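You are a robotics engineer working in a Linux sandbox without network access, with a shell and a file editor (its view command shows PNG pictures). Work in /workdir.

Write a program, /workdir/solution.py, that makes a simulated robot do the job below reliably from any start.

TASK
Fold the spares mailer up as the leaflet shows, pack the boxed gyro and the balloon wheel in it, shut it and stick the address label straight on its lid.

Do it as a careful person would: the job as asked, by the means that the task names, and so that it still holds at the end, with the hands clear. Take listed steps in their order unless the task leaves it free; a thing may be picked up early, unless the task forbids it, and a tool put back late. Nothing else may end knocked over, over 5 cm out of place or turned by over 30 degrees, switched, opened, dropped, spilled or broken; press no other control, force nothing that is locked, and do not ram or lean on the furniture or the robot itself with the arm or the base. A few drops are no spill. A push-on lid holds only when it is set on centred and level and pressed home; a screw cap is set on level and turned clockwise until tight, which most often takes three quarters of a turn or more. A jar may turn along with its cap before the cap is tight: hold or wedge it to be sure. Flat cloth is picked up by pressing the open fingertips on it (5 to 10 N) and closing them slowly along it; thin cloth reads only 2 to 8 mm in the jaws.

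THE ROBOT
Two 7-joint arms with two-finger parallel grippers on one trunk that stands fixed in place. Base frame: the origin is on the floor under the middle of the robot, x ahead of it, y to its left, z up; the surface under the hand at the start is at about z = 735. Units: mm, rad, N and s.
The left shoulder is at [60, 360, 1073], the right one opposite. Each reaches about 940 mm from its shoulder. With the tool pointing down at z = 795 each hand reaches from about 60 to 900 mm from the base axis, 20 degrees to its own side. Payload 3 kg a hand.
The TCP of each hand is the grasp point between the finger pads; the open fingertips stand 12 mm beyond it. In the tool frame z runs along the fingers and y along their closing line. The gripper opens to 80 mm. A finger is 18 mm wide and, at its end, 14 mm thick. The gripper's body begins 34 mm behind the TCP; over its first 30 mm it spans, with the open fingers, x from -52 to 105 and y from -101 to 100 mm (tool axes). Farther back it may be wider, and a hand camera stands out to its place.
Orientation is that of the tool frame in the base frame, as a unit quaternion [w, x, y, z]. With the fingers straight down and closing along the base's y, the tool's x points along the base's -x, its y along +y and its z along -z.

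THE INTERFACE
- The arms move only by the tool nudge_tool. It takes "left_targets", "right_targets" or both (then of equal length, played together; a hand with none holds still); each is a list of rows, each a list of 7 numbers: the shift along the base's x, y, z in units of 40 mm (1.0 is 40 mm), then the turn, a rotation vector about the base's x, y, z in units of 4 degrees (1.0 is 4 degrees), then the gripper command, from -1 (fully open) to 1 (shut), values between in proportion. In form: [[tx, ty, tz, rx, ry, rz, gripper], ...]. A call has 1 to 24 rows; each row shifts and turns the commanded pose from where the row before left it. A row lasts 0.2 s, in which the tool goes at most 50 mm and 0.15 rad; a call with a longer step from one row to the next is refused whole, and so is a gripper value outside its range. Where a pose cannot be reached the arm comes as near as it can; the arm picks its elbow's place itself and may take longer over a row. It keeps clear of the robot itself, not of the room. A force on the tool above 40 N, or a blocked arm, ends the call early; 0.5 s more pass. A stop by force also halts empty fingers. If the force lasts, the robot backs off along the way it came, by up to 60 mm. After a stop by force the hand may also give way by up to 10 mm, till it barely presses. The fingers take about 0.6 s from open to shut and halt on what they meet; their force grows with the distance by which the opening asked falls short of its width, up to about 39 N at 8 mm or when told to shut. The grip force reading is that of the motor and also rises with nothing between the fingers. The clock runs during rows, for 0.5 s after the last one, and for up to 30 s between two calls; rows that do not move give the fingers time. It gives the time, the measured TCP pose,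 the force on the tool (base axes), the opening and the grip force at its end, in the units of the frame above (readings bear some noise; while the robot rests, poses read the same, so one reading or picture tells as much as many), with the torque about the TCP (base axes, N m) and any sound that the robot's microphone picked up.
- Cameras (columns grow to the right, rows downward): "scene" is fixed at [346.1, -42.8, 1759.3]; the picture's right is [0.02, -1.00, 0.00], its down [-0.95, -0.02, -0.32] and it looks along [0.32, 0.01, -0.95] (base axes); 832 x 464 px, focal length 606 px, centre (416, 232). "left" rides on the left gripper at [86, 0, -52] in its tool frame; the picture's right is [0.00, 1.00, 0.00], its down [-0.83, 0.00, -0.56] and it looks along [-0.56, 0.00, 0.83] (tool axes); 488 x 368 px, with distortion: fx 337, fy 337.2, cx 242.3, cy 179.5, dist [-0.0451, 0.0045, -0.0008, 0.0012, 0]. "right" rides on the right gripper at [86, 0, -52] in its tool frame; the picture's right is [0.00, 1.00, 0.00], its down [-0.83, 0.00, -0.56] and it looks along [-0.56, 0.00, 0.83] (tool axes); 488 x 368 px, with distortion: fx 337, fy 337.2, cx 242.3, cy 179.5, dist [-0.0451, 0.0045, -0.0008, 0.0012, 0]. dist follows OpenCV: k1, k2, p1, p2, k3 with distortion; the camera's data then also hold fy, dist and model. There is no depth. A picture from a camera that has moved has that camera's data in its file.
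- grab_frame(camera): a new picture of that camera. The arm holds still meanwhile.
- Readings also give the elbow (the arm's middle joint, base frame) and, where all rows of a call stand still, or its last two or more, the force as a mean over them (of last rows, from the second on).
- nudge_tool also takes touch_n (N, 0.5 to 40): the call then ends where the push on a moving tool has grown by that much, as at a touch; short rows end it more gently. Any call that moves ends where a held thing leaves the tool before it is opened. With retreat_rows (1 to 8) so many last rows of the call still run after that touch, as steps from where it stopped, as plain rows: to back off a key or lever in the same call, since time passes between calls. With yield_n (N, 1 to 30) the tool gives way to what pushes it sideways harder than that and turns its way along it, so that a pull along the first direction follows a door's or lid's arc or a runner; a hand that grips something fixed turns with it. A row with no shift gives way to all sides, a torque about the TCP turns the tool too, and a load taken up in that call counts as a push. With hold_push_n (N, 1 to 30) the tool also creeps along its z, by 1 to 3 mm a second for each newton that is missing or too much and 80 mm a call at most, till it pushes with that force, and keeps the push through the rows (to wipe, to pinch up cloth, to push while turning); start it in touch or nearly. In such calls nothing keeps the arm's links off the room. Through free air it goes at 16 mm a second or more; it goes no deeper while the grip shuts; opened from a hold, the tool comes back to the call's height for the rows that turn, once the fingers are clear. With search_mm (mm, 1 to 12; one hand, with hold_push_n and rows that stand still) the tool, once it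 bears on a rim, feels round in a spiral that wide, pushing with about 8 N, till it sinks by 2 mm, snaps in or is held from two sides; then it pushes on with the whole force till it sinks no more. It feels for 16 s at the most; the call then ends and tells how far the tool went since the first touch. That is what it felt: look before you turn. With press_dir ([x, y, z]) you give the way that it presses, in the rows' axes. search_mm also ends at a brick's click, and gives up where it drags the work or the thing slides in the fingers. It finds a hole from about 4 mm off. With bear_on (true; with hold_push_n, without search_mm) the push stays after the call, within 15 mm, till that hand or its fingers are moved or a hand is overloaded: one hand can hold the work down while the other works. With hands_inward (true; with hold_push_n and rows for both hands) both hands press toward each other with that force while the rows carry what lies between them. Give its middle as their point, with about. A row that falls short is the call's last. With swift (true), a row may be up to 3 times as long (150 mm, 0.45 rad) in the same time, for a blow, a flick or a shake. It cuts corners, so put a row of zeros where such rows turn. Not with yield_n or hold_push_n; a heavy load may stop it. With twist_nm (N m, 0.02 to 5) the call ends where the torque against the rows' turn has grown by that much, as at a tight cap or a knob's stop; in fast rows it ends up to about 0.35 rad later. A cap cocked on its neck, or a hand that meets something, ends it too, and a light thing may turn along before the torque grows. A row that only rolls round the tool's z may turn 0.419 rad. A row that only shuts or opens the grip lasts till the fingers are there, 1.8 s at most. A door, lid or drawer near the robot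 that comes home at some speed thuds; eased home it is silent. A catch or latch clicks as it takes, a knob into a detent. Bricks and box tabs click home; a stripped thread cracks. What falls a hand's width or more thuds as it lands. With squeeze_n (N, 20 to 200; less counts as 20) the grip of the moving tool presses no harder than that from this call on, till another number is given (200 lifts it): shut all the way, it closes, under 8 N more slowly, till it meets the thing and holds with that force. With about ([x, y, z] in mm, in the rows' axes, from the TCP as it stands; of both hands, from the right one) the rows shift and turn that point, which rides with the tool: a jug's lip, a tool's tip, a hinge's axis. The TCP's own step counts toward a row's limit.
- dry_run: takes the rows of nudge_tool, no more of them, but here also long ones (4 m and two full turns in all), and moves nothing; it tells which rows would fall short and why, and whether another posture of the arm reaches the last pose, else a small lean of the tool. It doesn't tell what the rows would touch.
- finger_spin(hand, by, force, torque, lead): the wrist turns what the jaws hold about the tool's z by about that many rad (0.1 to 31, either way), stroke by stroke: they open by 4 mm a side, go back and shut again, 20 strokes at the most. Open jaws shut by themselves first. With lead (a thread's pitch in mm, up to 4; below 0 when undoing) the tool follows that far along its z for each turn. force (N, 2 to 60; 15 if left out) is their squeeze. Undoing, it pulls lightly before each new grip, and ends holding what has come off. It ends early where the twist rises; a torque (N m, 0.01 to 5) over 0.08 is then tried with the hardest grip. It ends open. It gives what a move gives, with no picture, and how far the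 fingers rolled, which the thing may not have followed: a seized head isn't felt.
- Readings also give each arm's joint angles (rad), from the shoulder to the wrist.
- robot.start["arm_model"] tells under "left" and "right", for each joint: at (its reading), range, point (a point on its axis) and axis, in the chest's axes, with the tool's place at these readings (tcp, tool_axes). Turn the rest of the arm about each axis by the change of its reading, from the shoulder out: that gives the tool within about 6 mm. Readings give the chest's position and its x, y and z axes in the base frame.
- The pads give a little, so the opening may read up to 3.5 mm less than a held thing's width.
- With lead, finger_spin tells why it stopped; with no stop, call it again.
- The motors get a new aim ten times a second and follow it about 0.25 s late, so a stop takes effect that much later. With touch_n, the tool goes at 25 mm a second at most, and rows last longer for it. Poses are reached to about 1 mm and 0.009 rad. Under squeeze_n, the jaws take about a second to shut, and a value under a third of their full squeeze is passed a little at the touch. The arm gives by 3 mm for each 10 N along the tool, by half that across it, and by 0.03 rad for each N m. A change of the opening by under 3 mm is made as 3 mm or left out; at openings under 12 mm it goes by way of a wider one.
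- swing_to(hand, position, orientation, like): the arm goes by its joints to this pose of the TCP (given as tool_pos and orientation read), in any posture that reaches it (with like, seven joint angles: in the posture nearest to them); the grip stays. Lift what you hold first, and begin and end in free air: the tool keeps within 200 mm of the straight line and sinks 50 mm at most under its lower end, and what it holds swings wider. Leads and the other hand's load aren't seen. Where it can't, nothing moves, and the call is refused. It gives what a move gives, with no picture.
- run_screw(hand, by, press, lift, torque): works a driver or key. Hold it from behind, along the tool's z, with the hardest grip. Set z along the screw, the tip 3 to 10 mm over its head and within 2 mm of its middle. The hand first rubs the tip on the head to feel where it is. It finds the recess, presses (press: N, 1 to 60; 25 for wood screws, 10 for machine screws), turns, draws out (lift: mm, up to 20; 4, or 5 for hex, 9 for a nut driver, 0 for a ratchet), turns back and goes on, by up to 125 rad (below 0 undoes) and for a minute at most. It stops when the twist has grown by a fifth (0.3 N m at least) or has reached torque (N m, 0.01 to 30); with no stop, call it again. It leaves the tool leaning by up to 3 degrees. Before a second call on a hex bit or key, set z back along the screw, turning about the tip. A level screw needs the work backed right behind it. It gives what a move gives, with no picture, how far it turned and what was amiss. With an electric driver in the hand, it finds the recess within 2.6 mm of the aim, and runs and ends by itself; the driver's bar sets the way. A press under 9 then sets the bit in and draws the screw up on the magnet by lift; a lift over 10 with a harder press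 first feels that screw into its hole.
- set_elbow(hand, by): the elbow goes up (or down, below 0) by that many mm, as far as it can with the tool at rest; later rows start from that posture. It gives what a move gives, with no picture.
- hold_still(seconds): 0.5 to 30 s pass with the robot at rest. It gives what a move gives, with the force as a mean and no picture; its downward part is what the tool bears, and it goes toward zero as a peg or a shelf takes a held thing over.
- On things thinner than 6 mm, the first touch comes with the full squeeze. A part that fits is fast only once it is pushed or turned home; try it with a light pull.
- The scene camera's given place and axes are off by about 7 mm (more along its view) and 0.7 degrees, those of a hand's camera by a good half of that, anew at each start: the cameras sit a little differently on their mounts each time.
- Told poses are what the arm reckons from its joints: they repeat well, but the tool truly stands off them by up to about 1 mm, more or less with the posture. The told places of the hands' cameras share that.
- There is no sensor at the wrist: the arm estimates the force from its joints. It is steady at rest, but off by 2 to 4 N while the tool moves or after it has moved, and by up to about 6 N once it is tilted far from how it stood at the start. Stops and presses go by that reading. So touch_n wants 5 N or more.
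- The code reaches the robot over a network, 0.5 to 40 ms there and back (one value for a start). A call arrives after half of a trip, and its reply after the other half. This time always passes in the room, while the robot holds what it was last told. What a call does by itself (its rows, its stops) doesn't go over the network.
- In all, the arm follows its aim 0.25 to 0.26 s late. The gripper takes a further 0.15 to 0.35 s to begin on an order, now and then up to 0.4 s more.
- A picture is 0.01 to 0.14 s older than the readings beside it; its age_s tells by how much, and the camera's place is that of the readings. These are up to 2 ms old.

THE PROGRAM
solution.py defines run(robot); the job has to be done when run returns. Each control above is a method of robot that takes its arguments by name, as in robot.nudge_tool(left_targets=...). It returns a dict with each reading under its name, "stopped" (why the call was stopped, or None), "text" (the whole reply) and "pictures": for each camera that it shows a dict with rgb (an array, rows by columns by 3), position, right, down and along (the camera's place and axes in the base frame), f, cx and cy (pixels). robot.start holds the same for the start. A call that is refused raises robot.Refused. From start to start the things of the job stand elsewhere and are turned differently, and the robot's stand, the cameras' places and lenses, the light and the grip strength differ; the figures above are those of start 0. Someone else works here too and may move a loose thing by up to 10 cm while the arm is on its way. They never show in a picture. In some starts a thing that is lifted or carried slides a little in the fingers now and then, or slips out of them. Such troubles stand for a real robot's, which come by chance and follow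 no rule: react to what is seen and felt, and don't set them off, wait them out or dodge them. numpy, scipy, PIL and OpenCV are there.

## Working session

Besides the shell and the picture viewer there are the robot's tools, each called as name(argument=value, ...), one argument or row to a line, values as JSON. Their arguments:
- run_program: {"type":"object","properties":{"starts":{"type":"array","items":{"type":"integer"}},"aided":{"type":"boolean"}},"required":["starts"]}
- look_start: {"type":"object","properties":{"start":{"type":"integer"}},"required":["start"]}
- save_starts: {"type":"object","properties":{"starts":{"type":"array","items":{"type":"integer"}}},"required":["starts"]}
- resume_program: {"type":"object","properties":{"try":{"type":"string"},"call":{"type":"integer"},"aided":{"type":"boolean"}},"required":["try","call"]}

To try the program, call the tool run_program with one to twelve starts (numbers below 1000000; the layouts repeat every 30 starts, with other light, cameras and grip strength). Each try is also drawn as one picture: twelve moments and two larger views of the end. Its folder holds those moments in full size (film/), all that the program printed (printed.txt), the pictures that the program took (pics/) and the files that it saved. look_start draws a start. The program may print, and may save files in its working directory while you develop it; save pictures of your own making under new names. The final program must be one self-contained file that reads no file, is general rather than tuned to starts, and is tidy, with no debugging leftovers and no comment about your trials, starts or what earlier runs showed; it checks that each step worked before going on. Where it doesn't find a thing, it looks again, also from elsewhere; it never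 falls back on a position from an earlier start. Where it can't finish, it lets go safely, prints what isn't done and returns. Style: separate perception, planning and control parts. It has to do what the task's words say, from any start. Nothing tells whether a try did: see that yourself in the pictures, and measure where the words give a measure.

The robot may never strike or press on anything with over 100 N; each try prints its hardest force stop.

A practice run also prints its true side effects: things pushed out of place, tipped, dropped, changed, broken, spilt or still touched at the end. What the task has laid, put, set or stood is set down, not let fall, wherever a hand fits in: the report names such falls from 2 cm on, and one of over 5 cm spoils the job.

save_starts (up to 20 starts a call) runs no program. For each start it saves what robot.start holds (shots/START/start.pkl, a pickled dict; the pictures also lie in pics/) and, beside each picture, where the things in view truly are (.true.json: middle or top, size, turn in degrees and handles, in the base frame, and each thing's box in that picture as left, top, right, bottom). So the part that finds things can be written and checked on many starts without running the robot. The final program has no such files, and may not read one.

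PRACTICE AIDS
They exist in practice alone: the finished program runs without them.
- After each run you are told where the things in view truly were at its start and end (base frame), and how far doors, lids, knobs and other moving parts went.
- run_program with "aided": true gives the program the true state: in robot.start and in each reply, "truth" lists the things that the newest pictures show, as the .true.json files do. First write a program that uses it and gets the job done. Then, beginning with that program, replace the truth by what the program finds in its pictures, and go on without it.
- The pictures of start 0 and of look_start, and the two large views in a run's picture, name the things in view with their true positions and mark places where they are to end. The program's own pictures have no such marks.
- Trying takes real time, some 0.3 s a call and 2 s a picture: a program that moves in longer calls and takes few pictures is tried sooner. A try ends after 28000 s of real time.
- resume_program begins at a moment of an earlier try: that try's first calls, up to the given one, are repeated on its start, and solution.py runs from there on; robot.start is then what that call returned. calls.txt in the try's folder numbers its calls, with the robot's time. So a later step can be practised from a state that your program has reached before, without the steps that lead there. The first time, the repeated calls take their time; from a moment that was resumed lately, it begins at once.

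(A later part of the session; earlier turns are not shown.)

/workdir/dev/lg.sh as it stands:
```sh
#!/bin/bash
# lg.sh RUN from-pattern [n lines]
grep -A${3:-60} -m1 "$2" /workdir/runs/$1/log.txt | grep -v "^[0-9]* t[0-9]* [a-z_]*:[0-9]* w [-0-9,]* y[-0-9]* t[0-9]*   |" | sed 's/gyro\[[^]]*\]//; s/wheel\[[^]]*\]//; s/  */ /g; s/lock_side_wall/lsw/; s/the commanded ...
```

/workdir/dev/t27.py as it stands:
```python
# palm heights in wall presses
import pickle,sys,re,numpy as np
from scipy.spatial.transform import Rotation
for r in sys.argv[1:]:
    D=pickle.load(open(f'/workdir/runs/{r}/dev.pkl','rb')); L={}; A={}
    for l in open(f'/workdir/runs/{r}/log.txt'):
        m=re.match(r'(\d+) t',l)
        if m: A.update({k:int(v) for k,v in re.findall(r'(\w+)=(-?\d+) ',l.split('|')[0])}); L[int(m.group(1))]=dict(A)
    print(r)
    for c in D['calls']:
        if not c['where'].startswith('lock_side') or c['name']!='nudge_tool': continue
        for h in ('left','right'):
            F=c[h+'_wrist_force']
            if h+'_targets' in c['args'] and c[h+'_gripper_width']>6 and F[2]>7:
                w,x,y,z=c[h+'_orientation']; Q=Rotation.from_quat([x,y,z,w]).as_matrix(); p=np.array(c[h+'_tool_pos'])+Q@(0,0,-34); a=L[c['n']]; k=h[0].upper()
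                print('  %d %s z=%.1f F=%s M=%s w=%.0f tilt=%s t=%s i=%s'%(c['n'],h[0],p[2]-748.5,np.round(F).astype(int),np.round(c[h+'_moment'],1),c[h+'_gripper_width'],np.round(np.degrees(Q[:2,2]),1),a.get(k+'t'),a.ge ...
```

run_program(
  starts=[33,19,1,52],
  aided=true,
)

```text
start 33: the program ran to its end; ended at 567 s after 314 calls; force stops 1, the hardest at 40 N; side effects: none; picture: runs/066_start33/film.png
truly, at the start (base frame, mm): spares mailer middle [567.0, -144.0, 748.0], turned -91.0 degrees; boxed gyro middle [694.0, 160.0, 755.0], turned -83.0 degrees; spares mailer inside top [571.0, -144.0, 750.0], turned -91.0 degrees; balloon wheel middle [554.0, 188.0, 755.0], turned -4.0 degrees; address label middle [648.0, -490.0, 822.0], turned -91.0 degrees; spares mailer right front ear middle [481.0, -263.0, 748.0], turned to -0.0 degrees (shut 90.0, open 0.0); spares mailer right outer wall middle [565.0, -271.0, 748.0], turned to 0.0 degrees (shut 90.0, open 0.0); spares mailer right wall top middle [565.0, -304.0, 748.0], turned to -0.0 degrees (shut 90.0, open 0.0); spares mailer right inner wall middle [564.0, -335.0, 748.0], turned to -0.0 degrees (shut 90.0, open 0.0); spares mailer front wall middle [481.0, -143.0, 748.0], turned to 0.0 degrees (shut 90.0, open 0.0); spares mailer right back ear middle [649.0, -265.0, 748.0], turned to 0.0 degrees (shut 90.0, open 0.0); spares mailer left inner wall middle [569.0, 48.0, 748.0], turned to -0.0 degrees (shut 90.0, open 0.0); spares mailer left wall top middle [569.0, 16.0, 748.0], turned to -0.0 degrees (shut 90.0, open 0.0); spares mailer left back ear middle [652.0, -25.0, 748.0], turned to 0.0 degrees (shut 90.0, open 0.0); spares mailer left outer wall middle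 [568.0, -16.0, 748.0], turned to 0.0 degrees (shut 90.0, open 0.0); spares mailer back wall middle [652.0, -145.0, 748.0], turned to -0.0 degrees (shut 90.0, open 0.0)
truly, at the end (base frame, mm): spares mailer middle [529.0, -139.0, 748.0], turned -90.0 degrees; boxed gyro middle [530.0, -178.0, 758.0], turned 0.0 degrees; spares mailer inside top [533.0, -139.0, 750.0], turned -90.0 degrees; balloon wheel middle [532.0, -102.0, 758.0], turned -4.0 degrees; address label middle [649.0, -490.0, 822.0], turned -91.0 degrees; spares mailer tuck flap middle [495.0, -139.0, 890.0], turned to 66.3 degrees (shut 90.0, open 0.0); spares mailer lid middle [552.0, -139.0, 851.0], turned to 34.5 degrees (shut 90.0, open 0.0); spares mailer left lid wing middle [534.0, -57.0, 840.0], turned to 103.2 degrees (shut 90.0, open 0.0); spares mailer right lid wing middle [535.0, -222.0, 840.0], turned to 101.2 degrees (shut 90.0, open 0.0); spares mailer left wall top middle [528.0, -44.0, 807.0], turned to 89.4 degrees (shut 90.0, open 0.0); spares mailer right wall top middle [529.0, -234.0, 806.0], turned to 91.2 degrees (shut 90.0, open 0.0); spares mailer left outer wall middle [528.0, -40.0, 778.0], turned to 89.5 degrees (shut 90.0, open 0.0); spares mailer front wall middle [472.0, -139.0, 777.0], turned to 90.3 degrees (shut 90.0, open 0.0); spares mailer right inner wall middle [529.0, -230.0, 778.0], turned to 88.1 degrees (shut 90.0, open 0.0); spares mailer right front ear middle [498.0, -234.0, 776.0], turned to 89.5 degrees (shut 90.0, open 0.0); spares mailer back wall middle [584.0, -139.0, 778.0], turned to 91.3 degrees (shut 90.0, open 0.0)
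truly, parts that move: spares mailer right front ear turns from 90 (shut) to 0 (open) degrees: -0 at the start, -0 to 160.1 on the way, 89.5 at the end; spares mailer right outer wall turns from 90 (shut) to 0 (open) degrees: 0 at the start, -0.1 to 90.5 on the way, 89.5 at the end; spares mailer right wall top turns from 90 (shut) to 0 (open) degrees: -0 at the start, -0.1 to 97.7 on the way, 91.2 at the end; spares mailer right inner wall turns from 90 (shut) to 0 (open) degrees: -0 at the start, -0 to 108.2 on the way, 88.1 at the end; spares mailer front wall turns from 90 (shut) to 0 (open) degrees: 0 at the start, 0 to 91.5 on the way, 90.3 at the end; spares mailer right back ear turns from 90 (shut) to 0 (open) degrees: 0 at the start, -32.1 to 158.8 on the way, 89.5 at the end; spares mailer left inner wall turns from 90 (shut) to 0 (open) degrees: -0 at the start, -0 to 110 on the way, 89.9 at the end; spares mailer left wall top turns from 90 (shut) to 0 (open) degrees: -0 at the start, -0 to 98.6 on the way, 89.4 at the end
Stopped while shutting the lid: stopped in row 1 (left hand): the force on the tool passed its limit at 40 N (the readings are from after the stop).
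Not done: shutting the lid, peeling the label, sticking the label on

start 19: the program ran to its end; ended at 644 s after 369 calls; force stops 0; side effects: none; picture: runs/066_start19/film.png
truly, at the start (base frame, mm): spares mailer middle [565.0, 96.0, 748.0], turned -90.0 degrees; boxed gyro middle [705.0, 483.0, 755.0], turned 29.0 degrees; spares mailer inside top [569.0, 96.0, 750.0], turned -90.0 degrees; balloon wheel middle [533.0, 445.0, 755.0], turned 42.0 degrees; address label middle [650.0, -250.0, 822.0], turned -90.0 degrees; spares mailer right inner wall middle [564.0, -96.0, 748.0], turned to -0.0 degrees (shut 90.0, open 0.0); spares mailer right wall top middle [564.0, -64.0, 748.0], turned to -0.0 degrees (shut 90.0, open 0.0); spares mailer right outer wall middle [565.0, -32.0, 748.0], turned to 0.0 degrees (shut 90.0, open 0.0); spares mailer right front ear middle [480.0, -24.0, 748.0], turned to -0.0 degrees (shut 90.0, open 0.0); spares mailer right back ear middle [649.0, -24.0, 748.0], turned to 0.0 degrees (shut 90.0, open 0.0); label feeder middle [688.0, -250.0, 784.0], turned -90.0 degrees; spares mailer right lid wing middle [735.0, -13.0, 748.0], turned to 0.0 degrees (shut 90.0, open 0.0); spares mailer left inner wall middle [566.0, 287.0, 748.0], turned to -0.0 degrees (shut 90.0, open 0.0); spares mailer front wall middle [480.0, 96.0, 748.0], turned to 0.0 degrees (shut 90.0, open 0.0); spares mailer back wall middle [651.0, 95.0, 748.0], turned to -0.0 degrees (shut 90.0, open 0.0); black project board middle [648.0, 95.0, 741.0], turned -90.0 degrees
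truly, at the end (base frame, mm): spares mailer middle [539.0, 103.0, 748.0], turned -87.0 degrees; address label middle [541.0, 85.0, 806.0], turned -87.0 degrees; spares mailer left wall top middle [534.0, 198.0, 806.0], turned to 90.5 degrees (shut 90.0, open 0.0); spares mailer right wall top middle [543.0, 8.0, 806.0], turned to 90.4 degrees (shut 90.0, open 0.0); spares mailer left lid wing middle [535.0, 185.0, 783.0], turned to 103.3 degrees (shut 90.0, open 0.0); spares mailer right lid wing middle [543.0, 20.0, 783.0], turned to 101.1 degrees (shut 90.0, open 0.0); spares mailer left outer wall middle [534.0, 201.0, 778.0], turned to 89.5 degrees (shut 90.0, open 0.0); spares mailer left inner wall middle [534.0, 194.0, 778.0], turned to 88.8 degrees (shut 90.0, open 0.0); spares mailer right outer wall middle [544.0, 4.0, 778.0], turned to 89.5 degrees (shut 90.0, open 0.0); spares mailer right inner wall middle [543.0, 12.0, 778.0], turned to 88.9 degrees (shut 90.0, open 0.0); spares mailer lid middle [539.0, 103.0, 804.0], turned to 91.5 degrees (shut 90.0, open 0.0); spares mailer back wall middle [595.0, 106.0, 778.0], turned to 90.9 degrees (shut 90.0, open 0.0); spares mailer tuck flap middle [485.0, 100.0, 776.0], turned to 88.0 degrees (shut 90.0, open 0.0); spares mailer front wall middle [482.0, 100.0, 777.0], turned to 89.3 degrees (shut 90.0, open 0.0); black project board middle [649.0, 96.0, 741.0], turned -90.0 degrees; label feeder middle [688.0, -250.0, 784.0], turned -90.0 degrees
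truly, parts that move: spares mailer right inner wall turns from 90 (shut) to 0 (open) degrees: -0 at the start, -0 to 110.8 on the way, 88.9 at the end; spares mailer right wall top turns from 90 (shut) to 0 (open) degrees: -0 at the start, -0 to 97.7 on the way, 90.4 at the end; spares mailer right outer wall turns from 90 (shut) to 0 (open) degrees: 0 at the start, 0 to 90.3 on the way, 89.5 at the end; spares mailer right front ear turns from 90 (shut) to 0 (open) degrees: -0 at the start, -0 to 156.9 on the way, 89.5 at the end; spares mailer right back ear turns from 90 (shut) to 0 (open) degrees: 0 at the start, -34.2 to 161.3 on the way, 89.5 at the end; spares mailer right lid wing turns from 90 (shut) to 0 (open) degrees: 0 at the start, 0 to 172 on the way, 101.1 at the end; spares mailer left inner wall turns from 90 (shut) to 0 (open) degrees: -0 at the start, -0 to 110.6 on the way, 88.8 at the end; spares mailer front wall turns from 90 (shut) to 0 (open) degrees: 0 at the start, 0 to 91.6 on the way, 89.3 at the end
The mailer is packed, shut and labelled.

start 1: the program ran to its end; ended at 197 s after 110 calls; force stops 2, the hardest at 46 N; side effects: none; picture: runs/066_start1/film.png
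truly, at the start (base frame, mm): spares mailer middle [572.0, -71.0, 748.0], turned -77.0 degrees; boxed gyro middle [718.0, 227.0, 755.0], turned 85.0 degrees; spares mailer inside top [576.0, -71.0, 750.0], turned -77.0 degrees; balloon wheel middle [540.0, 221.0, 755.0], turned 95.0 degrees; address label middle [649.0, -402.0, 822.0], turned -91.0 degrees; spares mailer left inner wall middle [530.0, 115.0, 748.0], turned to -0.0 degrees (shut 90.0, open 0.0); spares mailer left back ear middle [627.0, 64.0, 748.0], turned to 0.0 degrees (shut 90.0, open 0.0); spares mailer left wall top middle [537.0, 84.0, 748.0], turned to -0.0 degrees (shut 90.0, open 0.0); spares mailer left lid wing middle [714.0, 72.0, 748.0], turned to 0.0 degrees (shut 90.0, open 0.0); label feeder middle [687.0, -403.0, 784.0], turned -91.0 degrees; spares mailer left outer wall middle [544.0, 53.0, 748.0], turned to 0.0 degrees (shut 90.0, open 0.0); spares mailer right inner wall middle [614.0, -258.0, 748.0], turned to -0.0 degrees (shut 90.0, open 0.0); spares mailer right wall top middle [607.0, -227.0, 748.0], turned to -0.0 degrees (shut 90.0, open 0.0); spares mailer right front ear middle [516.0, -207.0, 748.0], turned to -0.0 degrees (shut 90.0, open 0.0); spares mailer right outer wall middle [600.0, -196.0, 748.0], turned to 0.0 degrees (shut 90.0, open 0.0); spares mailer left front ear middle [463.0, 27.0, 748.0], turned to -0.0 degrees (shut 90.0, open 0.0)
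truly, at the end (base frame, mm): spares mailer middle [617.0, -50.0, 748.0], turned -74.0 degrees; boxed gyro middle [718.0, 227.0, 755.0], turned 85.0 degrees; spares mailer inside top [621.0, -49.0, 750.0], turned -74.0 degrees; balloon wheel middle [540.0, 221.0, 755.0], turned 95.0 degrees; address label middle [649.0, -402.0, 822.0], turned -91.0 degrees; spares mailer left lid wing middle [678.0, 79.0, 854.0], turned to 1.3 degrees (shut 90.0, open 0.0); spares mailer right lid wing middle [736.0, -129.0, 854.0], turned to 0.0 degrees (shut 90.0, open 0.0); spares mailer right front ear middle [571.0, -187.0, 761.0], turned to 0.0 degrees (shut 90.0, open 0.0); spares mailer left inner wall middle [565.0, 135.0, 749.0], turned to -0.0 degrees (shut 90.0, open 0.0); spares mailer left front ear middle [507.0, 44.0, 761.0], turned to -0.0 degrees (shut 90.0, open 0.0); spares mailer left wall top middle [574.0, 104.0, 749.0], turned to 0.3 degrees (shut 90.0, open 0.0); spares mailer left back ear middle [653.0, 82.0, 774.0], turned to -23.4 degrees (shut 90.0, open 0.0); spares mailer tuck flap middle [746.0, -14.0, 922.0], turned to -1.3 degrees (shut 90.0, open 0.0); spares mailer left outer wall middle [583.0, 73.0, 749.0], turned to 0.1 degrees (shut 90.0, open 0.0); spares mailer right inner wall middle [669.0, -235.0, 749.0], turned to 0.1 degrees (shut 90.0, open 0.0); spares mailer right wall top middle [660.0, -204.0, 749.0], turned to -0.0 degrees (shut 90.0, open 0.0)
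truly, parts that move: spares mailer left inner wall turns from 90 (shut) to 0 (open) degrees: -0 at the start, -0 to -0 on the way, -0 at the end; spares mailer left back ear turns from 90 (shut) to 0 (open) degrees: 0 at the start, -54.4 to 1.2 on the way, -23.4 at the end; spares mailer left wall top turns from 90 (shut) to 0 (open) degrees: -0 at the start, -0 to 0.3 on the way, 0.3 at the end; spares mailer left lid wing turns from 90 (shut) to 0 (open) degrees: 0 at the start, 0 to 1.5 on the way, 1.3 at the end; spares mailer left outer wall turns from 90 (shut) to 0 (open) degrees: 0 at the start, 0 to 0.5 on the way, 0.1 at the end; spares mailer right inner wall turns from 90 (shut) to 0 (open) degrees: -0 at the start, -0 to 0.1 on the way, 0.1 at the end; spares mailer right wall top turns from 90 (shut) to 0 (open) degrees: -0 at the start, -0 to -0 on the way, -0 at the end; spares mailer right front ear turns from 90 (shut) to 0 (open) degrees: -0 at the start, -0 to -0 on the way, 0 at the end
Stopped while raising the front wall: the front wall does not come up.
Not done: raising the front wall, taking it in the left hand, folding the right ears, locking the right wall, taking it in the right hand, folding the left ears, locking the left wall, letting go of the tray, packing the gyro, packing the wheel, creasing the wings, shutting the lid, peeling the label, sticking the label on

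start 52: the program ran to its end; ended at 25 s after 23 calls; force stops 1, the hardest at 40 N; side effects: none; picture: runs/066_start52/film.png
truly, at the start (base frame, mm): spares mailer middle [576.0, -51.0, 748.0], turned -94.0 degrees; boxed gyro middle [706.0, 244.0, 755.0], turned -164.0 degrees; spares mailer inside top [580.0, -51.0, 750.0], turned -94.0 degrees; balloon wheel middle [593.0, 257.0, 755.0], turned -117.0 degrees; address label middle [652.0, -355.0, 822.0], turned -89.0 degrees; spares mailer right inner wall middle [563.0, -242.0, 748.0], turned to -0.0 degrees (shut 90.0, open 0.0); spares mailer right wall top middle [565.0, -210.0, 748.0], turned to -0.0 degrees (shut 90.0, open 0.0); spares mailer right outer wall middle [567.0, -178.0, 748.0], turned to 0.0 degrees (shut 90.0, open 0.0); label feeder middle [690.0, -354.0, 784.0], turned -89.0 degrees; spares mailer right front ear middle [484.0, -164.0, 748.0], turned to -0.0 degrees (shut 90.0, open 0.0); spares mailer right back ear middle [652.0, -176.0, 748.0], turned to 0.0 degrees (shut 90.0, open 0.0); spares mailer left inner wall middle [589.0, 141.0, 748.0], turned to -0.0 degrees (shut 90.0, open 0.0); spares mailer right lid wing middle [738.0, -170.0, 748.0], turned to 0.0 degrees (shut 90.0, open 0.0); spares mailer front wall middle [491.0, -45.0, 748.0], turned to 0.0 degrees (shut 90.0, open 0.0); spares mailer left wall top middle [587.0, 109.0, 748.0], turned to -0.0 degrees (shut 90.0, open 0.0); spares mailer left outer wall middle [584.0, 77.0, 748.0], turned to 0.0 degrees (shut 90.0, open 0.0)
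truly, at the end (base frame, mm): spares mailer middle [581.0, -34.0, 749.0], turned -95.0 degrees; boxed gyro middle [706.0, 244.0, 755.0], turned -164.0 degrees; spares mailer inside top [585.0, -34.0, 750.0], turned -95.0 degrees; balloon wheel middle [593.0, 257.0, 755.0], turned -117.0 degrees; address label middle [652.0, -355.0, 822.0], turned -89.0 degrees; spares mailer right inner wall middle [564.0, -224.0, 749.0], turned to -0.0 degrees (shut 90.0, open 0.0); spares mailer right wall top middle [566.0, -193.0, 749.0], turned to -0.0 degrees (shut 90.0, open 0.0); spares mailer left outer wall middle [592.0, 93.0, 749.0], turned to 0.0 degrees (shut 90.0, open 0.0); spares mailer left wall top middle [595.0, 126.0, 749.0], turned to 0.0 degrees (shut 90.0, open 0.0); label feeder middle [690.0, -354.0, 784.0], turned -89.0 degrees; spares mailer left front ear middle [508.0, 93.0, 749.0], turned to 0.0 degrees (shut 90.0, open 0.0); spares mailer left inner wall middle [598.0, 157.0, 749.0], turned to 0.0 degrees (shut 90.0, open 0.0); spares mailer right outer wall middle [569.0, -161.0, 749.0], turned to 0.0 degrees (shut 90.0, open 0.0); spares mailer left back ear middle [675.0, 78.0, 749.0], turned to 0.0 degrees (shut 90.0, open 0.0); spares mailer right front ear middle [486.0, -145.0, 749.0], turned to 0.0 degrees (shut 90.0, open 0.0); black project board middle [644.0, -10.0, 741.0], turned -89.0 degrees
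truly, parts that move: spares mailer right inner wall turns from 90 (shut) to 0 (open) degrees: -0 at the start, -0 to -0 on the way, -0 at the end; spares mailer right wall top turns from 90 (shut) to 0 (open) degrees: -0 at the start, -0 to -0 on the way, -0 at the end; spares mailer right outer wall turns from 90 (shut) to 0 (open) degrees: 0 at the start, 0 to 0 on the way, 0 at the end; spares mailer right front ear turns from 90 (shut) to 0 (open) degrees: -0 at the start, -0 to -0 on the way, 0 at the end; spares mailer right back ear turns from 90 (shut) to 0 (open) degrees: 0 at the start, 0 to 0 on the way, -0 at the end; spares mailer left inner wall turns from 90 (shut) to 0 (open) degrees: -0 at the start, -0 to -0 on the way, 0 at the end; spares mailer right lid wing turns from 90 (shut) to 0 (open) degrees: 0 at the start, 0 to 0 on the way, 0 at the end; spares mailer front wall turns from 90 (shut) to 0 (open) degrees: 0 at the start, 0 to 0 on the way, 0 at the end
Stopped while placing the blank: stopped in row 3 (right hand): the force on the tool passed its limit at 40 N (the readings are from after the stop).
Not done: placing the blank, raising the back wall, creasing the back wall, raising the front wall, taking it in the left hand, folding the right ears, locking the right wall, taking it in the right hand, folding the left ears, locking the left wall, letting go of the tray, packing the gyro, packing the wheel, creasing the wings, shutting the lid, peeling the label, sticking the label on
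```

```bash
cd /workdir; dev/lg.sh 066_start52 "== placing" 20 200; echo; dev/lg.sh 066_start1 "== placing" 100 180
```

```text
== placing the blank after call 16
17 t17 place_blank:6 r 576,-51,748 y-4 t0 | l[0,-2,-1] w80 r[-1,0,0] w0 s1 q6=0.26 
18 t19 place_blank:6 r 576,-51,748 y-4 t0 | l[0,-2,-1] w80 r[-1,0,1] w0 s1 q6=0.24 
19 t20 place_blank:6 r 577,-47,749 y-4 t0 | l[0,-2,-1] w80 r[1,-1,0] w10 s1 q6=0.25 STOP stopped in row 3 (right hand): the force on the tool passed its limit at 40 N (the readings are from after the
20 t21 give_up:4 l 577,-47,748 y-4 t0 | l[0,-2,-1] w80 s3 r[1,0,0] w0 q6=0.25 
21 t21 give_up:5 l 577,-47,748 y-4 t0 | l[0,-2,-1] w80 s3 r[1,0,0] w0 q6=0.25 
22 t22 give_up:4 r 581,-34,749 y-5 t0 | l[0,-2,-1] w80 r[1,0,0] w40 s1 q6=0.25 
23 t25 give_up:5 r 581,-34,749 y-5 t0 | l[0,-2,-1] w80 r[1,0,-1] w40 s-1 
END {} [([218.0, 299.1, 1352.0], [0.272, 0.295, 0.199, 1.78, 0.049, 1.318, 0.394]), ([104.9, -349.9, 1395.9], [0.072, -0.113, 0.082, 2.403, 0.01, 0.852, 0.216])]

== placing the blank after call 16
17 t19 place_blank:10 lr 572,-71,748 y13 t0 | l[2,2,0] w0 s-11 r[0,0,-1] w0 s-2 
 FIT mailer [20, 21] err [-0.5 -1.6 -0.3] sup 0.62 n89 x=571.5(0.2) y=-72.6(0.3)
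22 t22 place_blank:10 lr 572,-71,748 y13 t0 | l[1,2,-1] w0 s-13 r[0,-1,-1] w0 s-2 
23 t24 place_blank:10 lr 572,-71,748 y13 t0 | l[1,3,0] w0 s-13 r[0,-1,-1] w0 s-2 
24 t28 place_blank:10 lr 532,-62,748 y-1 t0 | l[2,1,-1] w0 s-12 r[0,0,-2] w0 s-3 
25 t29 place_blank:10 lr 532,-62,748 y-1 t0 | l[-1,2,-3] w0 s-11 r[1,1,-1] w0 s-3 
26 t34 place_blank:11 lr 532,-62,748 y-1 t0 | l[1,1,-1] w80 s-1 r[-1,-1,-1] w80 s1 
 FIT mailer [28, 29] err [ 0.4 -0.7 0.5] sup 0.80 n177 x=532.4(0.1) y=-62.7(0.2) yaw=-0.5(0.0)
== raising the back wall after call 29
30 t36 raise_back_wall:2 r 532,-62,748 y-1 t0 | l[0,3,-1] w80 r[0,0,-1] w80 s-1 
31 t40 raise_back_wall:2 r 532,-62,748 y-1 t0 | l[1,2,-2] w80 r[0,0,-1] w80 s38 
32 t42 raise_back_wall:3 r 532,-62,748 y-1 t0 | l[0,1,-1] w80 r[0,0,0] w80 s59 
33 t47 raise_back_wall:5 lr 532,-62,748 y-1 t0 | l[1,3,-1] w0 s21 r[1,0,0] w0 s38 
34 t48 raise_back_wall:6 r 532,-62,748 y-1 t0 | l[1,3,-3] w0 r[0,0,-1] w0 s60 
35 t50 raise_back_wall:7 l 532,-62,749 y-1 t0 | l[-1,3,8] w0 s21 r[-1,0,-1] w0 
36 t51 raise_back_wall:8 l 532,-62,749 y-1 t0 | l[-5,5,16] w0 s21 r[-1,0,0] w0 
37 t52 raise_back_wall:8 l 532,-62,749 y-1 t0 | l[-7,6,21] w0 s21 r[0,0,0] w0 
38 t56 raise_back_wall:9 r 538,-64,768 y0 t17 B=13 F=4 lid=3 | l[-2,3,21] w0 r[-2,-1,-2] w0 s55 
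39 t58 raise_back_wall:9 r 581,-67,803 y2 t75 B=75 lid=1 | l[2,1,18] w0 r[-1,1,0] w0 s67 
40 t59 raise_back_wall:9 r 603,-66,805 y2 t99 B=98 | l[1,1,19] w0 r[-1,1,-1] w0 s71 
42 t66 raise_back_wall:11 r 560,-68,793 y2 t52 B=51 F=1 | l[2,0,18] w0 r[0,0,0] w0 s59 
43 t68 raise_back_wall:12 lr 559,-65,793 y2 t51 | l[0,2,-2] w80 s9 r[0,0,-1] w0 s63 
44 t72 raise_back_wall:13 r 536,-66,748 y2 t0 B=48 | l[2,5,-2] w80 r[0,-1,-1] w0 s62 
45 t74 raise_back_wall:13 r 536,-66,748 y2 t0 | l[0,4,1] w80 r[0,0,-2] w80 s66 
 FIT mailer [47, 48] err [-0.8 -0.1 0.4] sup 0.53 n173 x=535.2(0.3) y=-66.1(0.2) yaw=2.4(0.1) back=46.3(0.8) lid=1.9(1.1)
== creasing the back wall after call 48
49 t78 crease_back_wall:6 lr 536,-66,748 y2 t0 | l[4,2,-1] w80 s12 r[0,1,0] w80 s60 
50 t80 crease_back_wall:7 r 536,-66,748 y2 t0 | l[3,1,-1] w80 r[-1,-4,20] w80 s60 
51 t83 crease_back_wall:10 l 536,-66,749 y2 t0 B=88 | l[3,1,-3] w80 s18 r[-1,-4,21] w80 
52 t85 crease_back_wall:10 l 536,-65,748 y2 t0 B=127 lid=-7 | l[9,6,2] w79 s16 r[0,-3,21] w80 
53 t88 crease_back_wall:10 l 536,-65,748 y2 t0 B=141 LBe=-11 lid=-24 | l[6,8,20] w79 s17 r[-1,-4,20] w80 
54 t89 crease_back_wall:13 l 536,-65,748 y2 t0 B=144 LBe=-20 lid=-30 | l[7,7,23] w79 s17 r[-1,-4,20] w80 
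55 t90 crease_back_wall:14 w 536,-65,748 y2 t0 B=146 LBe=-26 lid=-33 | l[6,7,21] w79 r[-1,-4,20] w80 
56 t91 crease_back_wall:13 l 536,-65,748 y2 t0 B=148 LBe=-31 lid=-36 | l[4,7,25] w79 s17 r[-1,-4,20] w80 
57 t93 crease_back_wall:14 w 536,-65,748 y2 t0 B=150 LBe=-42 lid=-40 | l[3,6,22] w79 r[-1,-4,20] w80 
58 t102 crease_back_wall:15 w 536,-66,748 y2 t0 B=154 LBe=-54 lid=-45 | l[3,6,19] w79 r[-1,-4,20] w80 
59 t104 crease_back_wall:16 l 536,-65,748 y2 t0 B=100 LBe=-24 lid=-21 | l[2,0,-3] w80 s18 r[-1,-4,20] w80 
60 t106 crease_back_wall:16 l 536,-65,748 y2 t0 B=88 RBe=-28 | l[1,1,-3] w80 s16 r[0,-3,19] w80 
61 t110 crease_back_wall:16 l 536,-65,748 y2 t0 | l[0,1,-2] w80 s2 r[0,-2,19] w80 
62 t112 crease_back_wall:17 r 534,-66,748 y2 t0 | l[2,1,0] w80 r[0,0,-3] w80 s64 
 FIT mailer [64, 65] err [ 0.7 -0.6 0.3] sup 0.55 n253 x=534.7(0.2) y=-66.6(0.2) yaw=2.3(0.1) back=90.3(0.6) lid=-24.8(1.2) left back ear=-22.5(0.6) right back ear=-26.9(0.9)
== raising the front wall after call 65
66 t118 raise_front_wall:5 lr 534,-66,748 y2 t0 | l[0,2,-1] w80 s3 r[0,0,0] w44 s59 
67 t120 raise_front_wall:6 l 535,-66,748 y2 t0 | l[-5,6,13] w80 s3 r[0,0,0] w44 
68 t121 raise_front_wall:7 l 535,-67,748 y2 t0 | l[-4,6,17] w80 s3 r[0,0,0] w44 
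69 t122 raise_front_wall:9 r 535,-67,748 y2 t0 | l[-4,6,17] w80 r[2,0,1] w44 s60 
70 t125 raise_front_wall:9 r 543,-66,748 y5 t0 F=59 | l[0,5,14] w80 r[-4,0,0] w44 s61 
71 t127 raise_front_wall:9 r 544,-66,748 y6 t0 F=53 | l[2,4,13] w80 r[-5,0,2] w45 s67 
72 t128 raise_front_wall:9 r 552,-63,748 y9 t0 B=86 F=56 | l[0,6,14] w80 r[-3,-1,1] w17 s67 
73 t130 raise_front_wall:10 l 569,-71,751 y2 t3 B=84 F=40 | l[2,2,-3] w80 s3 r[0,1,1] w17 
74 t132 raise_front_wall:11 r 567,-71,748 y2 t0 F=52 | l[2,2,-3] w80 r[0,1,6] w11 s66 
75 t133 raise_front_wall:16 r 570,-71,749 y3 t0 B=82 F=28 | l[2,2,-3] w80 r[-2,1,0] w40 s67 
76 t135 raise_front_wall:16 r 570,-71,749 y3 t0 | l[2,2,-1] w80 r[-1,1,0] w80 s67 
77 t136 raise_front_wall:17 lr 570,-71,749 y3 t0 | l[1,2,-4] w80 s1 r[0,0,0] w80 s61 
 FIT mailer [79, 80] err [-33.7 -2.7 -0. ] sup 0.04 n204 x=536.3(1.1) y=-73.7(0.5) yaw=3.0(0.9) front=-3.2(7.1) lid=-24.8(5.0)
 FIT mailer [79, 80] err [-56.2 -26.8 -8.8] sup 0.03 n172 x=513.8(1.1) y=-97.8(1.1) yaw=-5.8(0.3) front=2.9(5.2) lid=-24.4(4.8)
 FIT mailer [79, 80] err [-54.3 -20. 0.6] sup 0.03 n213 x=515.7(3.9) y=-91.0(2.5) yaw=3.6(1.7) front=-2.2(12.3) lid=-24.8(5.0)
 FIT mailer [79, 80] err [-61.2 -10.5 6.5] sup 0.03 n201 x=508.8(2.8) y=-81.5(1.6) yaw=9.5(1.9) front=0.2(19.4) lid=-24.8(5.0)
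 FIT mailer [79, 80] err [-60.5 0.5 -8.4] sup 0.04 n193 x=509.5(3.4) y=-70.5(0.8) yaw=-5.4(0.9) front=-2.1(12.4) lid=-24.8(5.0)
 FIT mailer [79, 80] err [-66.6 6.9 -0. ] sup 0.02 n191 x=503.4(1.2) y=-64.1(1.2) yaw=3.0(0.3) front=15.9(4.6) lid=-24.8(5.0)
 FIT mailer [79, 80] err [-58.9 -4.6 6.5] sup 0.01 n201 x=511.1(7.9) y=-75.6(1.5) yaw=9.5(1.1) front=-4.0(10.4) lid=-24.8(5.0)
 FIT mailer [79, 80] err [-66.1 30.1 -6.6] sup 0.04 n181 x=503.9(4.7) y=-40.9(4.7) yaw=-3.6(2.1) front=0.4(16.5) lid=-24.8(5.0)
 FIT mailer [79, 80] err [-55.4 29. -1.8] sup 0.05 n198 x=514.6(1.7) y=-42.0(1.5) yaw=1.2(0.7) front=-1.1(18.7) lid=-24.8(5.0)
 FIT mailer [79, 80] err [-62.4 32.2 8.2] sup 0.03 n167 x=507.6(4.9) y=-38.8(3.5) yaw=11.2(1.9) front=0.0(20.0) lid=-25.1(4.9)
 FIT mailer [79, 80] err [-30.2 -21.3 -9.4] sup 0.10 n207 x=539.8(0.4) y=-92.3(0.7) yaw=-6.4(0.2) front=5.3(3.5) lid=-24.8(5.0)
 FIT mailer [79, 80] err [-35.6 -24. 0.3] sup 0.02 n202 x=534.4(5.3) y=-95.0(2.4) yaw=3.3(2.0) front=0.0(20.0) lid=-24.8(5.0)
 FIT mailer [79, 80] err [-29.7 -23.5 10.4] sup 0.08 n186 x=540.3(0.5) y=-94.5(0.7) yaw=13.4(0.2) front=-2.4(15.5) lid=-24.8(5.0)
 FIT mailer [79, 80] err [-30.6 -0.1 -9.5] sup 0.07 n203 x=539.4(0.6) y=-71.1(0.7) yaw=-6.5(0.2) front=1.1(5.4) lid=-24.8(5.0)
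 FIT mailer [79, 80] err [-33.7 -2.7 -0. ] sup 0.04 n204 x=536.3(1.1) y=-73.7(0.5) yaw=3.0(0.9) front=-3.5(6.7) lid=-24.8(5.0)
 FIT mailer [79, 80] err [-26.5 -3.7 8.9] sup 0.10 n194 x=543.5(0.6) y=-74.7(0.6) yaw=11.9(0.2) front=15.4(3.7) lid=-24.8(5.0)
 FIT mailer [79, 80] err [-31.9 19. -10. ] sup 0.06 n211 x=538.1(3.7) y=-52.0(2.5) yaw=-7.0(1.3) front=-9.9(12.1) lid=-24.8(5.0)
 FIT mailer [79, 80] err [-34.8 29.4 -1.1] sup 0.01 n211 x=535.2(4.1) y=-41.6(8.0) yaw=1.9(1.5) front=-5.8(14.7) lid=-24.8(5.0)
 FIT mailer [79, 80] err [-30.8 24.6 8.9] sup 0.07 n218 x=539.2(0.5) y=-46.4(1.2) yaw=11.9(0.2) front=-5.6(5.8) lid=-24.8(5.0)
 FIT mailer [79, 80] err [ -4.6 -16.9 -7.7] sup 0.09 n236 x=565.4(1.8) y=-87.9(1.4) yaw=-4.7(0.7) front=-26.2(2.9) lid=-24.8(5.0)
 FIT mailer [79, 80] err [ 0.6 -1. 0.1] sup 0.85 n192 x=570.6(0.2) y=-72.0(0.2) yaw=3.1(0.1) front=28.0(0.5) lid=-24.8(5.0)
 FIT mailer [79, 80] err [-10.5 -10.2 4.8] sup 0.15 n210 x=559.5(0.4) y=-81.2(0.6) yaw=7.8(0.2) front=-5.7(4.0) lid=-24.8(5.0)
 FIT mailer [79, 80] err [-13.2 7.7 -5.1] sup 0.11 n201 x=556.8(1.0) y=-63.3(0.7) yaw=-2.1(0.4) front=2.9(16.9) lid=-24.8(5.0)
 FIT mailer [79, 80] err [ 0.7 -1. 0.1] sup 0.85 n192 x=570.7(0.2) y=-72.0(0.2) yaw=3.1(0.1) front=27.9(0.5) lid=-24.8(5.0)
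 FIT mailer [79, 80] err [-11.2 -2. 4. ] sup 0.18 n200 x=558.8(0.4) y=-73.0(0.5) yaw=7.0(0.2) front=-0.2(4.4) lid=-24.8(5.0)
 FIT mailer [79, 80] err [-14.4 32.3 -5.3] sup 0.08 n203 x=555.6(0.9) y=-38.7(7.6) yaw=-2.3(0.3) front=-9.5(4.8) lid=-24.8(5.0)
 FIT mailer [79, 80] err [ 0.5 16.9 -0.1] sup 0.36 n192 x=570.5(0.3) y=-54.1(2.7) yaw=2.9(0.1) front=26.1(0.7) lid=-24.8(5.0)
 FIT mailer [79, 80] err [-14.6 32.1 4.3] sup 0.05 n215 x=555.4(0.8) y=-38.9(6.2) yaw=7.3(0.2) front=7.8(9.3) lid=-24.8(5.0)
81 t158 raise_front_wall:5 lr 570,-71,749 y3 t0 | l[2,3,-2] w80 s6 r[0,1,1] w44 s57 
82 t159 raise_front_wall:6 l 570,-72,748 y3 t0 | l[-2,7,11] w80 s6 r[1,1,1] w44 
83 t160 raise_front_wall:7 l 570,-72,748 y3 t0 | l[-4,9,18] w80 s6 r[1,1,1] w44 
84 t162 raise_front_wall:9 r 571,-72,748 y3 t0 | l[3,2,0] w80 r[-1,-2,5] w44 s57 STOP stopped in row 2 (right hand): the force on the tool passed its limit at 41 N (the readings ar
85 t164 raise_front_wall:9 l 571,-72,748 y3 t0 | l[2,6,19] w80 s6 r[-1,0,0] w44 
86 t166 raise_front_wall:10 l 569,-71,748 y3 t0 | l[2,3,0] w80 s6 r[-1,0,1] w44 
87 t167 raise_front_wall:11 r 568,-71,748 y3 t0 F=30 | l[2,3,0] w80 r[0,-1,14] w14 s56 
88 t169 raise_front_wall:16 r 594,-62,751 y10 t2 F=28 | l[1,4,-1] w80 r[-1,0,-2] w40 s64 
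89 t170 raise_front_wall:16 r 594,-62,748 y10 t0 | l[2,2,-2] w80 r[0,0,-1] w80 s64 
90 t172 raise_front_wall:17 lr 594,-62,748 y10 t0 | l[0,3,-3] w80 s4 r[-1,0,-1] w80 s58 
```

```bash
cd /workdir && dev/lg.sh 066_start33 "== shutting" 40 200; echo;  dev/lg.sh 066_start19 "== shutting" 110 170; python3 dev/t27.py 066_start33 066_start19
```

```text
== shutting the lid after call 295
296 t540 shut_lid:2 l 528,-138,748 y1 t0 | l[0,-1,2] w80 s-1 r[-1,-1,3] w37 
299 t543 shut_lid:2 l 528,-138,748 y1 t0 | l[2,-1,2] w80 s-1 r[0,0,2] w37 
 FIT mailer [298, 301] err [-0.3 1.7 0.2] sup 0.88 n120 x=527.7(0.2) y=-136.3(0.2) yaw=1.2(0.1) lid=-4.0(3.0)
302 t548 shut_lid:4 l 528,-138,748 y1 t0 | l[-1,0,1] w70 s7 r[-1,0,3] w37 
303 t551 shut_lid:4 l 528,-138,748 y1 t0 | l[-4,4,11] w70 s8 r[0,0,2] w37 
304 t552 shut_lid:5 r 528,-138,748 y1 t0 lid=3 | l[-4,4,12] w70 r[0,-2,4] w34 s59 
305 t554 shut_lid:5 r 528,-138,748 y1 t0 lid=24 T=110 label[649, -490, 822, -1, 0] | l[-3,4,10] w70 r[-1,0,6] w35 s57 
306 t555 shut_lid:5 r 528,-138,748 y1 t0 lid=41 | l[-3,4,11] w70 r[-1,0,4] w39 s54 
307 t556 shut_lid:5 r 528,-138,748 y1 t0 lid=49 T=113 | l[-2,4,10] w70 r[-3,1,6] w39 s53 
308 t557 shut_lid:5 r 528,-138,748 y1 t0 lid=55 | l[-2,3,10] w70 r[-3,1,5] w39 s53 
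309 t558 shut_lid:5 r 531,-139,748 y2 t0 lid=60 T=107 | l[0,1,0] w70 r[0,0,3] w42 s53 STOP stopped in row 1 (left hand): the force on the tool passed its limit at 40 N (the readings are from after the
310 t560 shut_lid:5 l 532,-139,748 y2 t0 T=109 | l[3,2,14] w70 s8 r[1,-2,3] w41 
311 t561 give_up:4 l 532,-139,748 y2 t0 | l[0,1,0] w80 s8 r[0,-1,3] w40 
312 t564 give_up:5 l 532,-139,748 y2 t0 | l[0,0,-1] w80 s2 r[0,0,3] w40 
313 t565 give_up:4 r 536,-138,748 y2 t0 lid=49 T=66 | l[0,0,-1] w80 r[1,0,2] w80 s53 
314 t567 give_up:5 r 529,-139,748 y0 t0 lid=34 | l[0,0,0] w80 r[0,0,0] w80 s54 
END {'B': 91.3, 'F': 91.0, 'lid': 34.5, 'LBe': 89.5, 'RBe': 89.8, 'Ro': 89.7, 'RFe': 89.5, 'Ri': 88.6, 'Rt': 90.7, 'LFe': 89.5, 'Li': 90.0, 'Lo': 90.4, 'Lt': 90.4, 'T': 66.3, 'Lw': 103.5, 'Rw': 101.5}

== shutting the lid after call 278
279 t512 shut_lid:2 l 539,103,748 y3 t0 | l[2,-1,-1] w80 s0 r[-1,-1,4] w37 
282 t515 shut_lid:2 l 539,103,748 y3 t0 | l[1,0,-1] w80 s0 r[-2,0,4] w37 
 FIT mailer [281, 284] err [ 0.6 1.4 -0.2] sup 0.93 n126 x=539.6(0.1) y=104.4(0.2) yaw=2.8(0.1) lid=-3.9(3.0)
285 t520 shut_lid:4 l 539,104,748 y3 t0 | l[0,0,-2] w70 s-4 r[-1,-1,5] w37 
286 t523 shut_lid:4 l 539,104,748 y3 t0 Lo=90 | l[-4,3,19] w70 s-4 r[0,-1,4] w37 
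287 t524 shut_lid:5 r 539,104,748 y3 t0 lid=4 T=108 | l[-3,3,18] w70 r[-1,2,2] w34 s58 
288 t525 shut_lid:5 r 539,104,748 y3 t0 lid=23 | l[-2,3,17] w70 r[-1,0,3] w37 s54 
289 t526 shut_lid:5 r 539,104,748 y3 t0 lid=40 T=112 | l[-2,4,17] w70 r[-2,-3,5] w38 s50 
290 t527 shut_lid:5 r 539,103,748 y3 t0 lid=48 | l[-2,3,17] w70 r[-5,0,5] w38 s49 
291 t529 shut_lid:5 r 540,103,748 y3 t0 lid=53 T=116 | l[-2,3,17] w70 r[-4,1,5] w40 s49 
292 t530 shut_lid:5 r 540,103,748 y3 t0 lid=59 | l[-2,4,18] w70 r[-4,-1,6] w39 s49 
293 t530 shut_lid:5 r 540,103,748 y3 t0 lid=63 | l[-1,3,17] w70 r[-3,-1,6] w39 s49 
294 t531 shut_lid:5 r 540,103,748 y3 t0 lid=66 T=113 | l[-1,3,17] w70 r[-2,0,4] w40 s49 
295 t535 shut_lid:5 r 540,103,748 y3 t0 F=89 lid=83 T=96 | l[-1,3,16] w70 r[1,-1,2] w76 s55 
296 t537 shut_lid:5 r 540,103,748 y3 t0 lid=91 T=89 | l[-1,3,16] w70 r[-2,-1,2] w76 s55 
298 t542 shut_lid:7 r 540,103,748 y3 t0 label[650, -250, 822, 0, 0] | l[-1,3,16] w70 r[-2,-1,-2] w76 s56 
299 t543 shut_lid:8 l 540,103,748 y3 t0 | l[2,0,-3] w70 s-3 r[-1,-2,-2] w76 
300 t546 shut_lid:10 lr 540,103,748 y3 t0 | l[0,0,-1] w80 s1 r[-1,-1,-2] w80 s49 
304 t550 shut_lid:10 lr 540,103,748 y3 t0 | l[-1,1,-1] w80 s-0 r[-1,-1,-2] w80 s58 
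 FIT mailer [302, 303, 306, 307] err [ 0.2 0.8 -0.3] sup 0.63 n301 x=540.2(0.1) y=103.8(0.2) yaw=2.7(0.1)
== peeling the label after call 307
308 t554 peel_label:6 l 540,103,748 y3 t0 | l[1,0,-2] w80 s-1 r[0,-2,-2] w80 
309 t555 peel_label:6 l 540,103,748 y3 t0 | l[0,-1,-1] w80 s-1 r[0,-2,-2] w80 
310 t559 peel_label:7 l 540,103,748 y3 t0 | l[1,-2,-2] w80 s-1 r[0,-2,-1] w80 
311 t562 peel_label:9 r 540,103,748 y3 t0 | l[0,-1,-2] w80 r[0,-1,-2] w80 s43 
 FIT address label [313] err [ 0.3 -1.5 -0.2] sup 1.00 n136 x=650.3(0.2) y=-251.5(0.1) yaw=-0.2(0.2)
 FIND address label [313] score 0.80 
314 t566 peel_label:9 r 540,103,748 y3 t0 | l[1,-1,-2] w80 r[-2,-1,1] w40 s61 
 FIT address label [317] err [ 1.7 -1.2 0.2] sup 1.00 n108 x=651.7(0.1) y=-251.2(0.2) yaw=0.2(0.3)
 FIND address label [317] score 0.82 
318 t571 peel_label:12 r 540,103,748 y3 t0 | l[-1,-1,0] w80 r[-2,-1,0] w40 s58 
 FIT address label [321] err [2. 0.1 1.1] sup 0.73 n59 x=652.0(0.6) y=-249.9(0.3) yaw=1.1(0.8)
 FIND address label [321] score 0.55 
322 t575 peel_label:16 r 540,103,748 y3 t0 | l[-1,0,-1] w80 r[-3,-2,-1] w40 s59 
323 t576 peel_label:18 r 540,103,748 y3 t0 label[655, -249, 833, 0, 1] | l[-1,0,-1] w80 r[-3,-3,-2] w0 s58 
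325 t582 peel_label:20 r 540,103,748 y3 t0 label[672, -250, 864, 0, 50] | l[-1,0,-2] w80 r[-2,-2,-2] w0 s57 
326 t583 peel_label:20 r 540,103,748 y3 t0 label[650, -250, 895, 0, 51] | l[-1,0,-2] w80 r[-2,-2,0] w0 s55 
327 t584 peel_label:21 w 540,103,748 y3 t0 label[650, -249, 895, 0, 51] | l[-1,0,-2] w80 r[-2,-1,0] w0 
 FIND address label [328] score 0.03 none
== sticking the label on after call 328
329 t589 stick_label:3 r 540,103,748 y3 t0 label[549, 87, 876, 3, 51] | l[-1,0,-2] w80 r[-2,-2,1] w0 s59 
330 t589 stick_label:3 l 540,103,748 y3 t0 | l[0,0,-2] w80 s-1 r[-2,-2,1] w0 
 FIT address label [332] err None sup 1.00 n35 along=-1.5(1.2) across=-0.3(2.2) turn=0.1(0.6) droop=6.4(3.6)
333 t591 stick_label:4 r 540,103,748 y3 t0 label[556, 87, 855, 3, 51] | l[0,0,-1] w80 r[-2,-2,1] w0 s59 
334 t593 stick_label:4 r 540,103,748 y3 t0 label[556, 87, 844, 3, 51] | l[0,-1,-2] w80 r[-1,-2,2] w0 s59 
335 t597 stick_label:4 r 539,103,748 y3 t0 label[545, 86, 821, 3, 7] | l[0,0,-1] w80 r[-2,-1,2] w0 s59 
336 t600 stick_label:5 l 538,103,748 y3 t0 | l[1,-2,-4] w0 s3 r[-4,-2,0] w0 
337 t602 stick_label:5 l 538,103,748 y3 t0 label[545, 86, 820, 3, 12] | l[0,-1,14] w0 s3 r[-3,-2,0] w0 
338 t604 stick_label:6 r 538,103,748 y3 t0 label[544, 86, 821, 3, 17] | l[1,-2,14] w0 r[-2,-3,-1] w12 s60 
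339 t607 stick_label:6 r 538,103,748 y3 t0 label[541, 86, 811, 3, 10] | l[0,-2,14] w0 r[-2,-1,0] w12 s59 
340 t609 stick_label:6 r 538,103,748 y3 t0 label[540, 86, 810, 3, 8] | l[1,-2,14] w0 r[-2,-1,0] w12 s59 
341 t611 stick_label:6 r 538,103,748 y3 t0 | l[1,-1,13] w0 r[-2,-1,1] w12 s63 
342 t613 stick_label:7 l 538,103,748 y3 t0 label[540, 86, 806, 3, 2] | l[0,-2,-4] w0 s-1 r[-2,0,-1] w12 
343 t615 stick_label:8 r 538,103,748 y3 t0 | l[1,0,-4] w0 r[-2,1,-2] w80 s74 
344 t619 stick_label:9 l 538,103,748 y3 t0 | l[0,0,-2] w80 s-1 r[-1,-1,-2] w80 
 FIT address label [346] err [-1.4 0.2 -0.6] sup 0.88 n136 x=538.6(0.2) y=86.2(0.1) yaw=2.4(0.3)
347 t622 stick_label:11 l 538,103,748 y3 t0 | l[0,0,-1] w30 s-4 r[0,-1,0] w80 
348 t624 stick_label:11 l 538,103,749 y3 t1 label[541, 86, 806, 3, 2] | l[-4,2,12] w30 s-4 r[0,-1,0] w80 
349 t625 stick_label:11 l 538,103,748 y3 t0 label[541, 85, 806, 3, 2] | l[-1,-1,-2] w30 s-4 r[0,-1,0] w80 
350 t626 stick_label:11 l 538,103,748 y3 t0 | l[0,-1,0] w30 s-4 r[-1,-1,0] w80 
351 t628 stick_label:11 l 539,103,748 y3 t0 | l[-3,2,10] w30 s-4 r[-1,-1,0] w80 
352 t629 stick_label:11 l 539,103,748 y3 t0 | l[1,-1,-1] w30 s-4 r[0,0,0] w80 
353 t630 stick_label:11 l 539,103,748 y3 t0 | l[-1,-1,0] w30 s-3 r[-1,0,0] w80 
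354 t631 stick_label:11 l 539,103,748 y3 t0 | l[-4,2,8] w30 s-3 r[0,0,0] w80 
355 t632 stick_label:11 l 539,103,748 y3 t0 | l[0,-1,-2] w30 s-3 r[-1,0,0] w80 
356 t633 stick_label:11 l 539,103,748 y3 t0 | l[-1,0,-2] w30 s-3 r[-1,0,0] w80 
357 t635 stick_label:11 l 539,103,748 y3 t0 | l[-2,-1,6] w30 s-3 r[-1,0,0] w80 
358 t636 stick_label:11 l 539,103,748 y3 t0 | l[0,0,-1] w30 s-3 r[-1,-1,0] w80 
359 t637 stick_label:12 l 539,103,748 y3 t0 | l[1,-1,-2] w80 s-2 r[-1,0,0] w80 
 FIT address label [361] err [-1.5 1. -0.5] sup 0.88 n136 x=539.5(0.2) y=86.0(0.1) yaw=2.5(0.3)
362 t640 stick_label:13 lr 539,103,748 y3 t0 | l[-2,-1,-2] w80 s1 r[-1,-2,-1] w80 s66 
366 t643 stick_label:13 lr 539,103,748 y3 t0 | l[1,-1,-1] w80 s-0 r[0,0,-2] w80 s72 
 FIT mailer [364, 365, 368, 369] err [ 0.5 -2.7 0.1] sup 0.69 n302 x=539.5(0.1) y=100.3(0.2) yaw=3.1(0.1)
END {'B': 90.3, 'F': 89.1, 'lid': 90.8, 'LBe': 89.5, 'RBe': 89.5, 'RFe': 89.4, 'Ri': 88.9, 'Ro': 88.7, 'Rt': 91.0, 'LFe': 89.5, 'Li': 88.8, 'Lo': 90.4, 'Lt': 91.2, 'T': 8
066_start33
  138 r z=72.5 F=[ 3 -3  8] M=[-0.   0.3  0.2] w=9 tilt=[-0.2 -0.1] t=72 i=108
  141 r z=61.3 F=[-3 12 11] M=[ 0.1 -0.2  0. ] w=38 tilt=[ 0.1 -6.3] t=76 i=94
  143 r z=59.2 F=[-4  5 20] M=[-0.1 -0.3  0.2] w=36 tilt=[ 0.5 -1.4] t=91 i=89
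  144 r z=59.1 F=[-6  3 28] M=[-0.  -0.3  0.2] w=36 tilt=[ 0.6 -1.3] t=91 i=89
  201 l z=60.1 F=[-4 -3 13] M=[0.1 0.1 0. ] w=36 tilt=[0.7 0.9] t=83 i=97
  202 l z=59.2 F=[-4 -2 18] M=[ 0.1  0.2 -0. ] w=36 tilt=[0.7 0.7] t=90 i=90
  203 l z=58.9 F=[-8 -1 26] M=[ 0.   0.1 -0.1] w=36 tilt=[0.7 0.3] t=90 i=90
  204 l z=58.9 F=[-7 -1 26] M=[ 0.   0.1 -0.1] w=36 tilt=[0.7 0.3] t=90 i=90
  205 l z=58.9 F=[-7  0 28] M=[-0.   0.2 -0.1] w=36 tilt=[0.7 0.3] t=90 i=90
066_start19
  122 r z=62.3 F=[-1 12  8] M=[ 0.2  0.  -0.3] w=37 tilt=[-0.1 -5.9] t=72 i=102
  124 r z=59.8 F=[-5  2 15] M=[ 0.2 -0.1  0. ] w=36 tilt=[ 0.5 -1. ] t=86 i=93
  125 r z=59.3 F=[-4  1 22] M=[ 0.2 -0.1  0.1] w=36 tilt=[ 0.3 -0.7] t=91 i=89
  126 r z=59.2 F=[-5 -1 27] M=[ 0.2 -0.1  0.1] w=36 tilt=[ 0.5 -0.6] t=91 i=89
  127 r z=59.1 F=[-7 -1 31] M=[ 0.4 -0.   0. ] w=36 tilt=[ 0.5 -0.5] t=91 i=89
  185 l z=60.3 F=[-5 -4 15] M=[-0.  -0.2 -0.2] w=36 tilt=[0.5 1.3] t=86 i=93
  186 l z=59.6 F=[-7 -4 21] M=[-0.  -0.2 -0.2] w=36 tilt=[0.7 1.1] t=91 i=89
  187 l z=59.5 F=[-10  -3  27] M=[-0.1 -0.2 -0.2] w=36 tilt=[0.8 1. ] t=91 i=89
```

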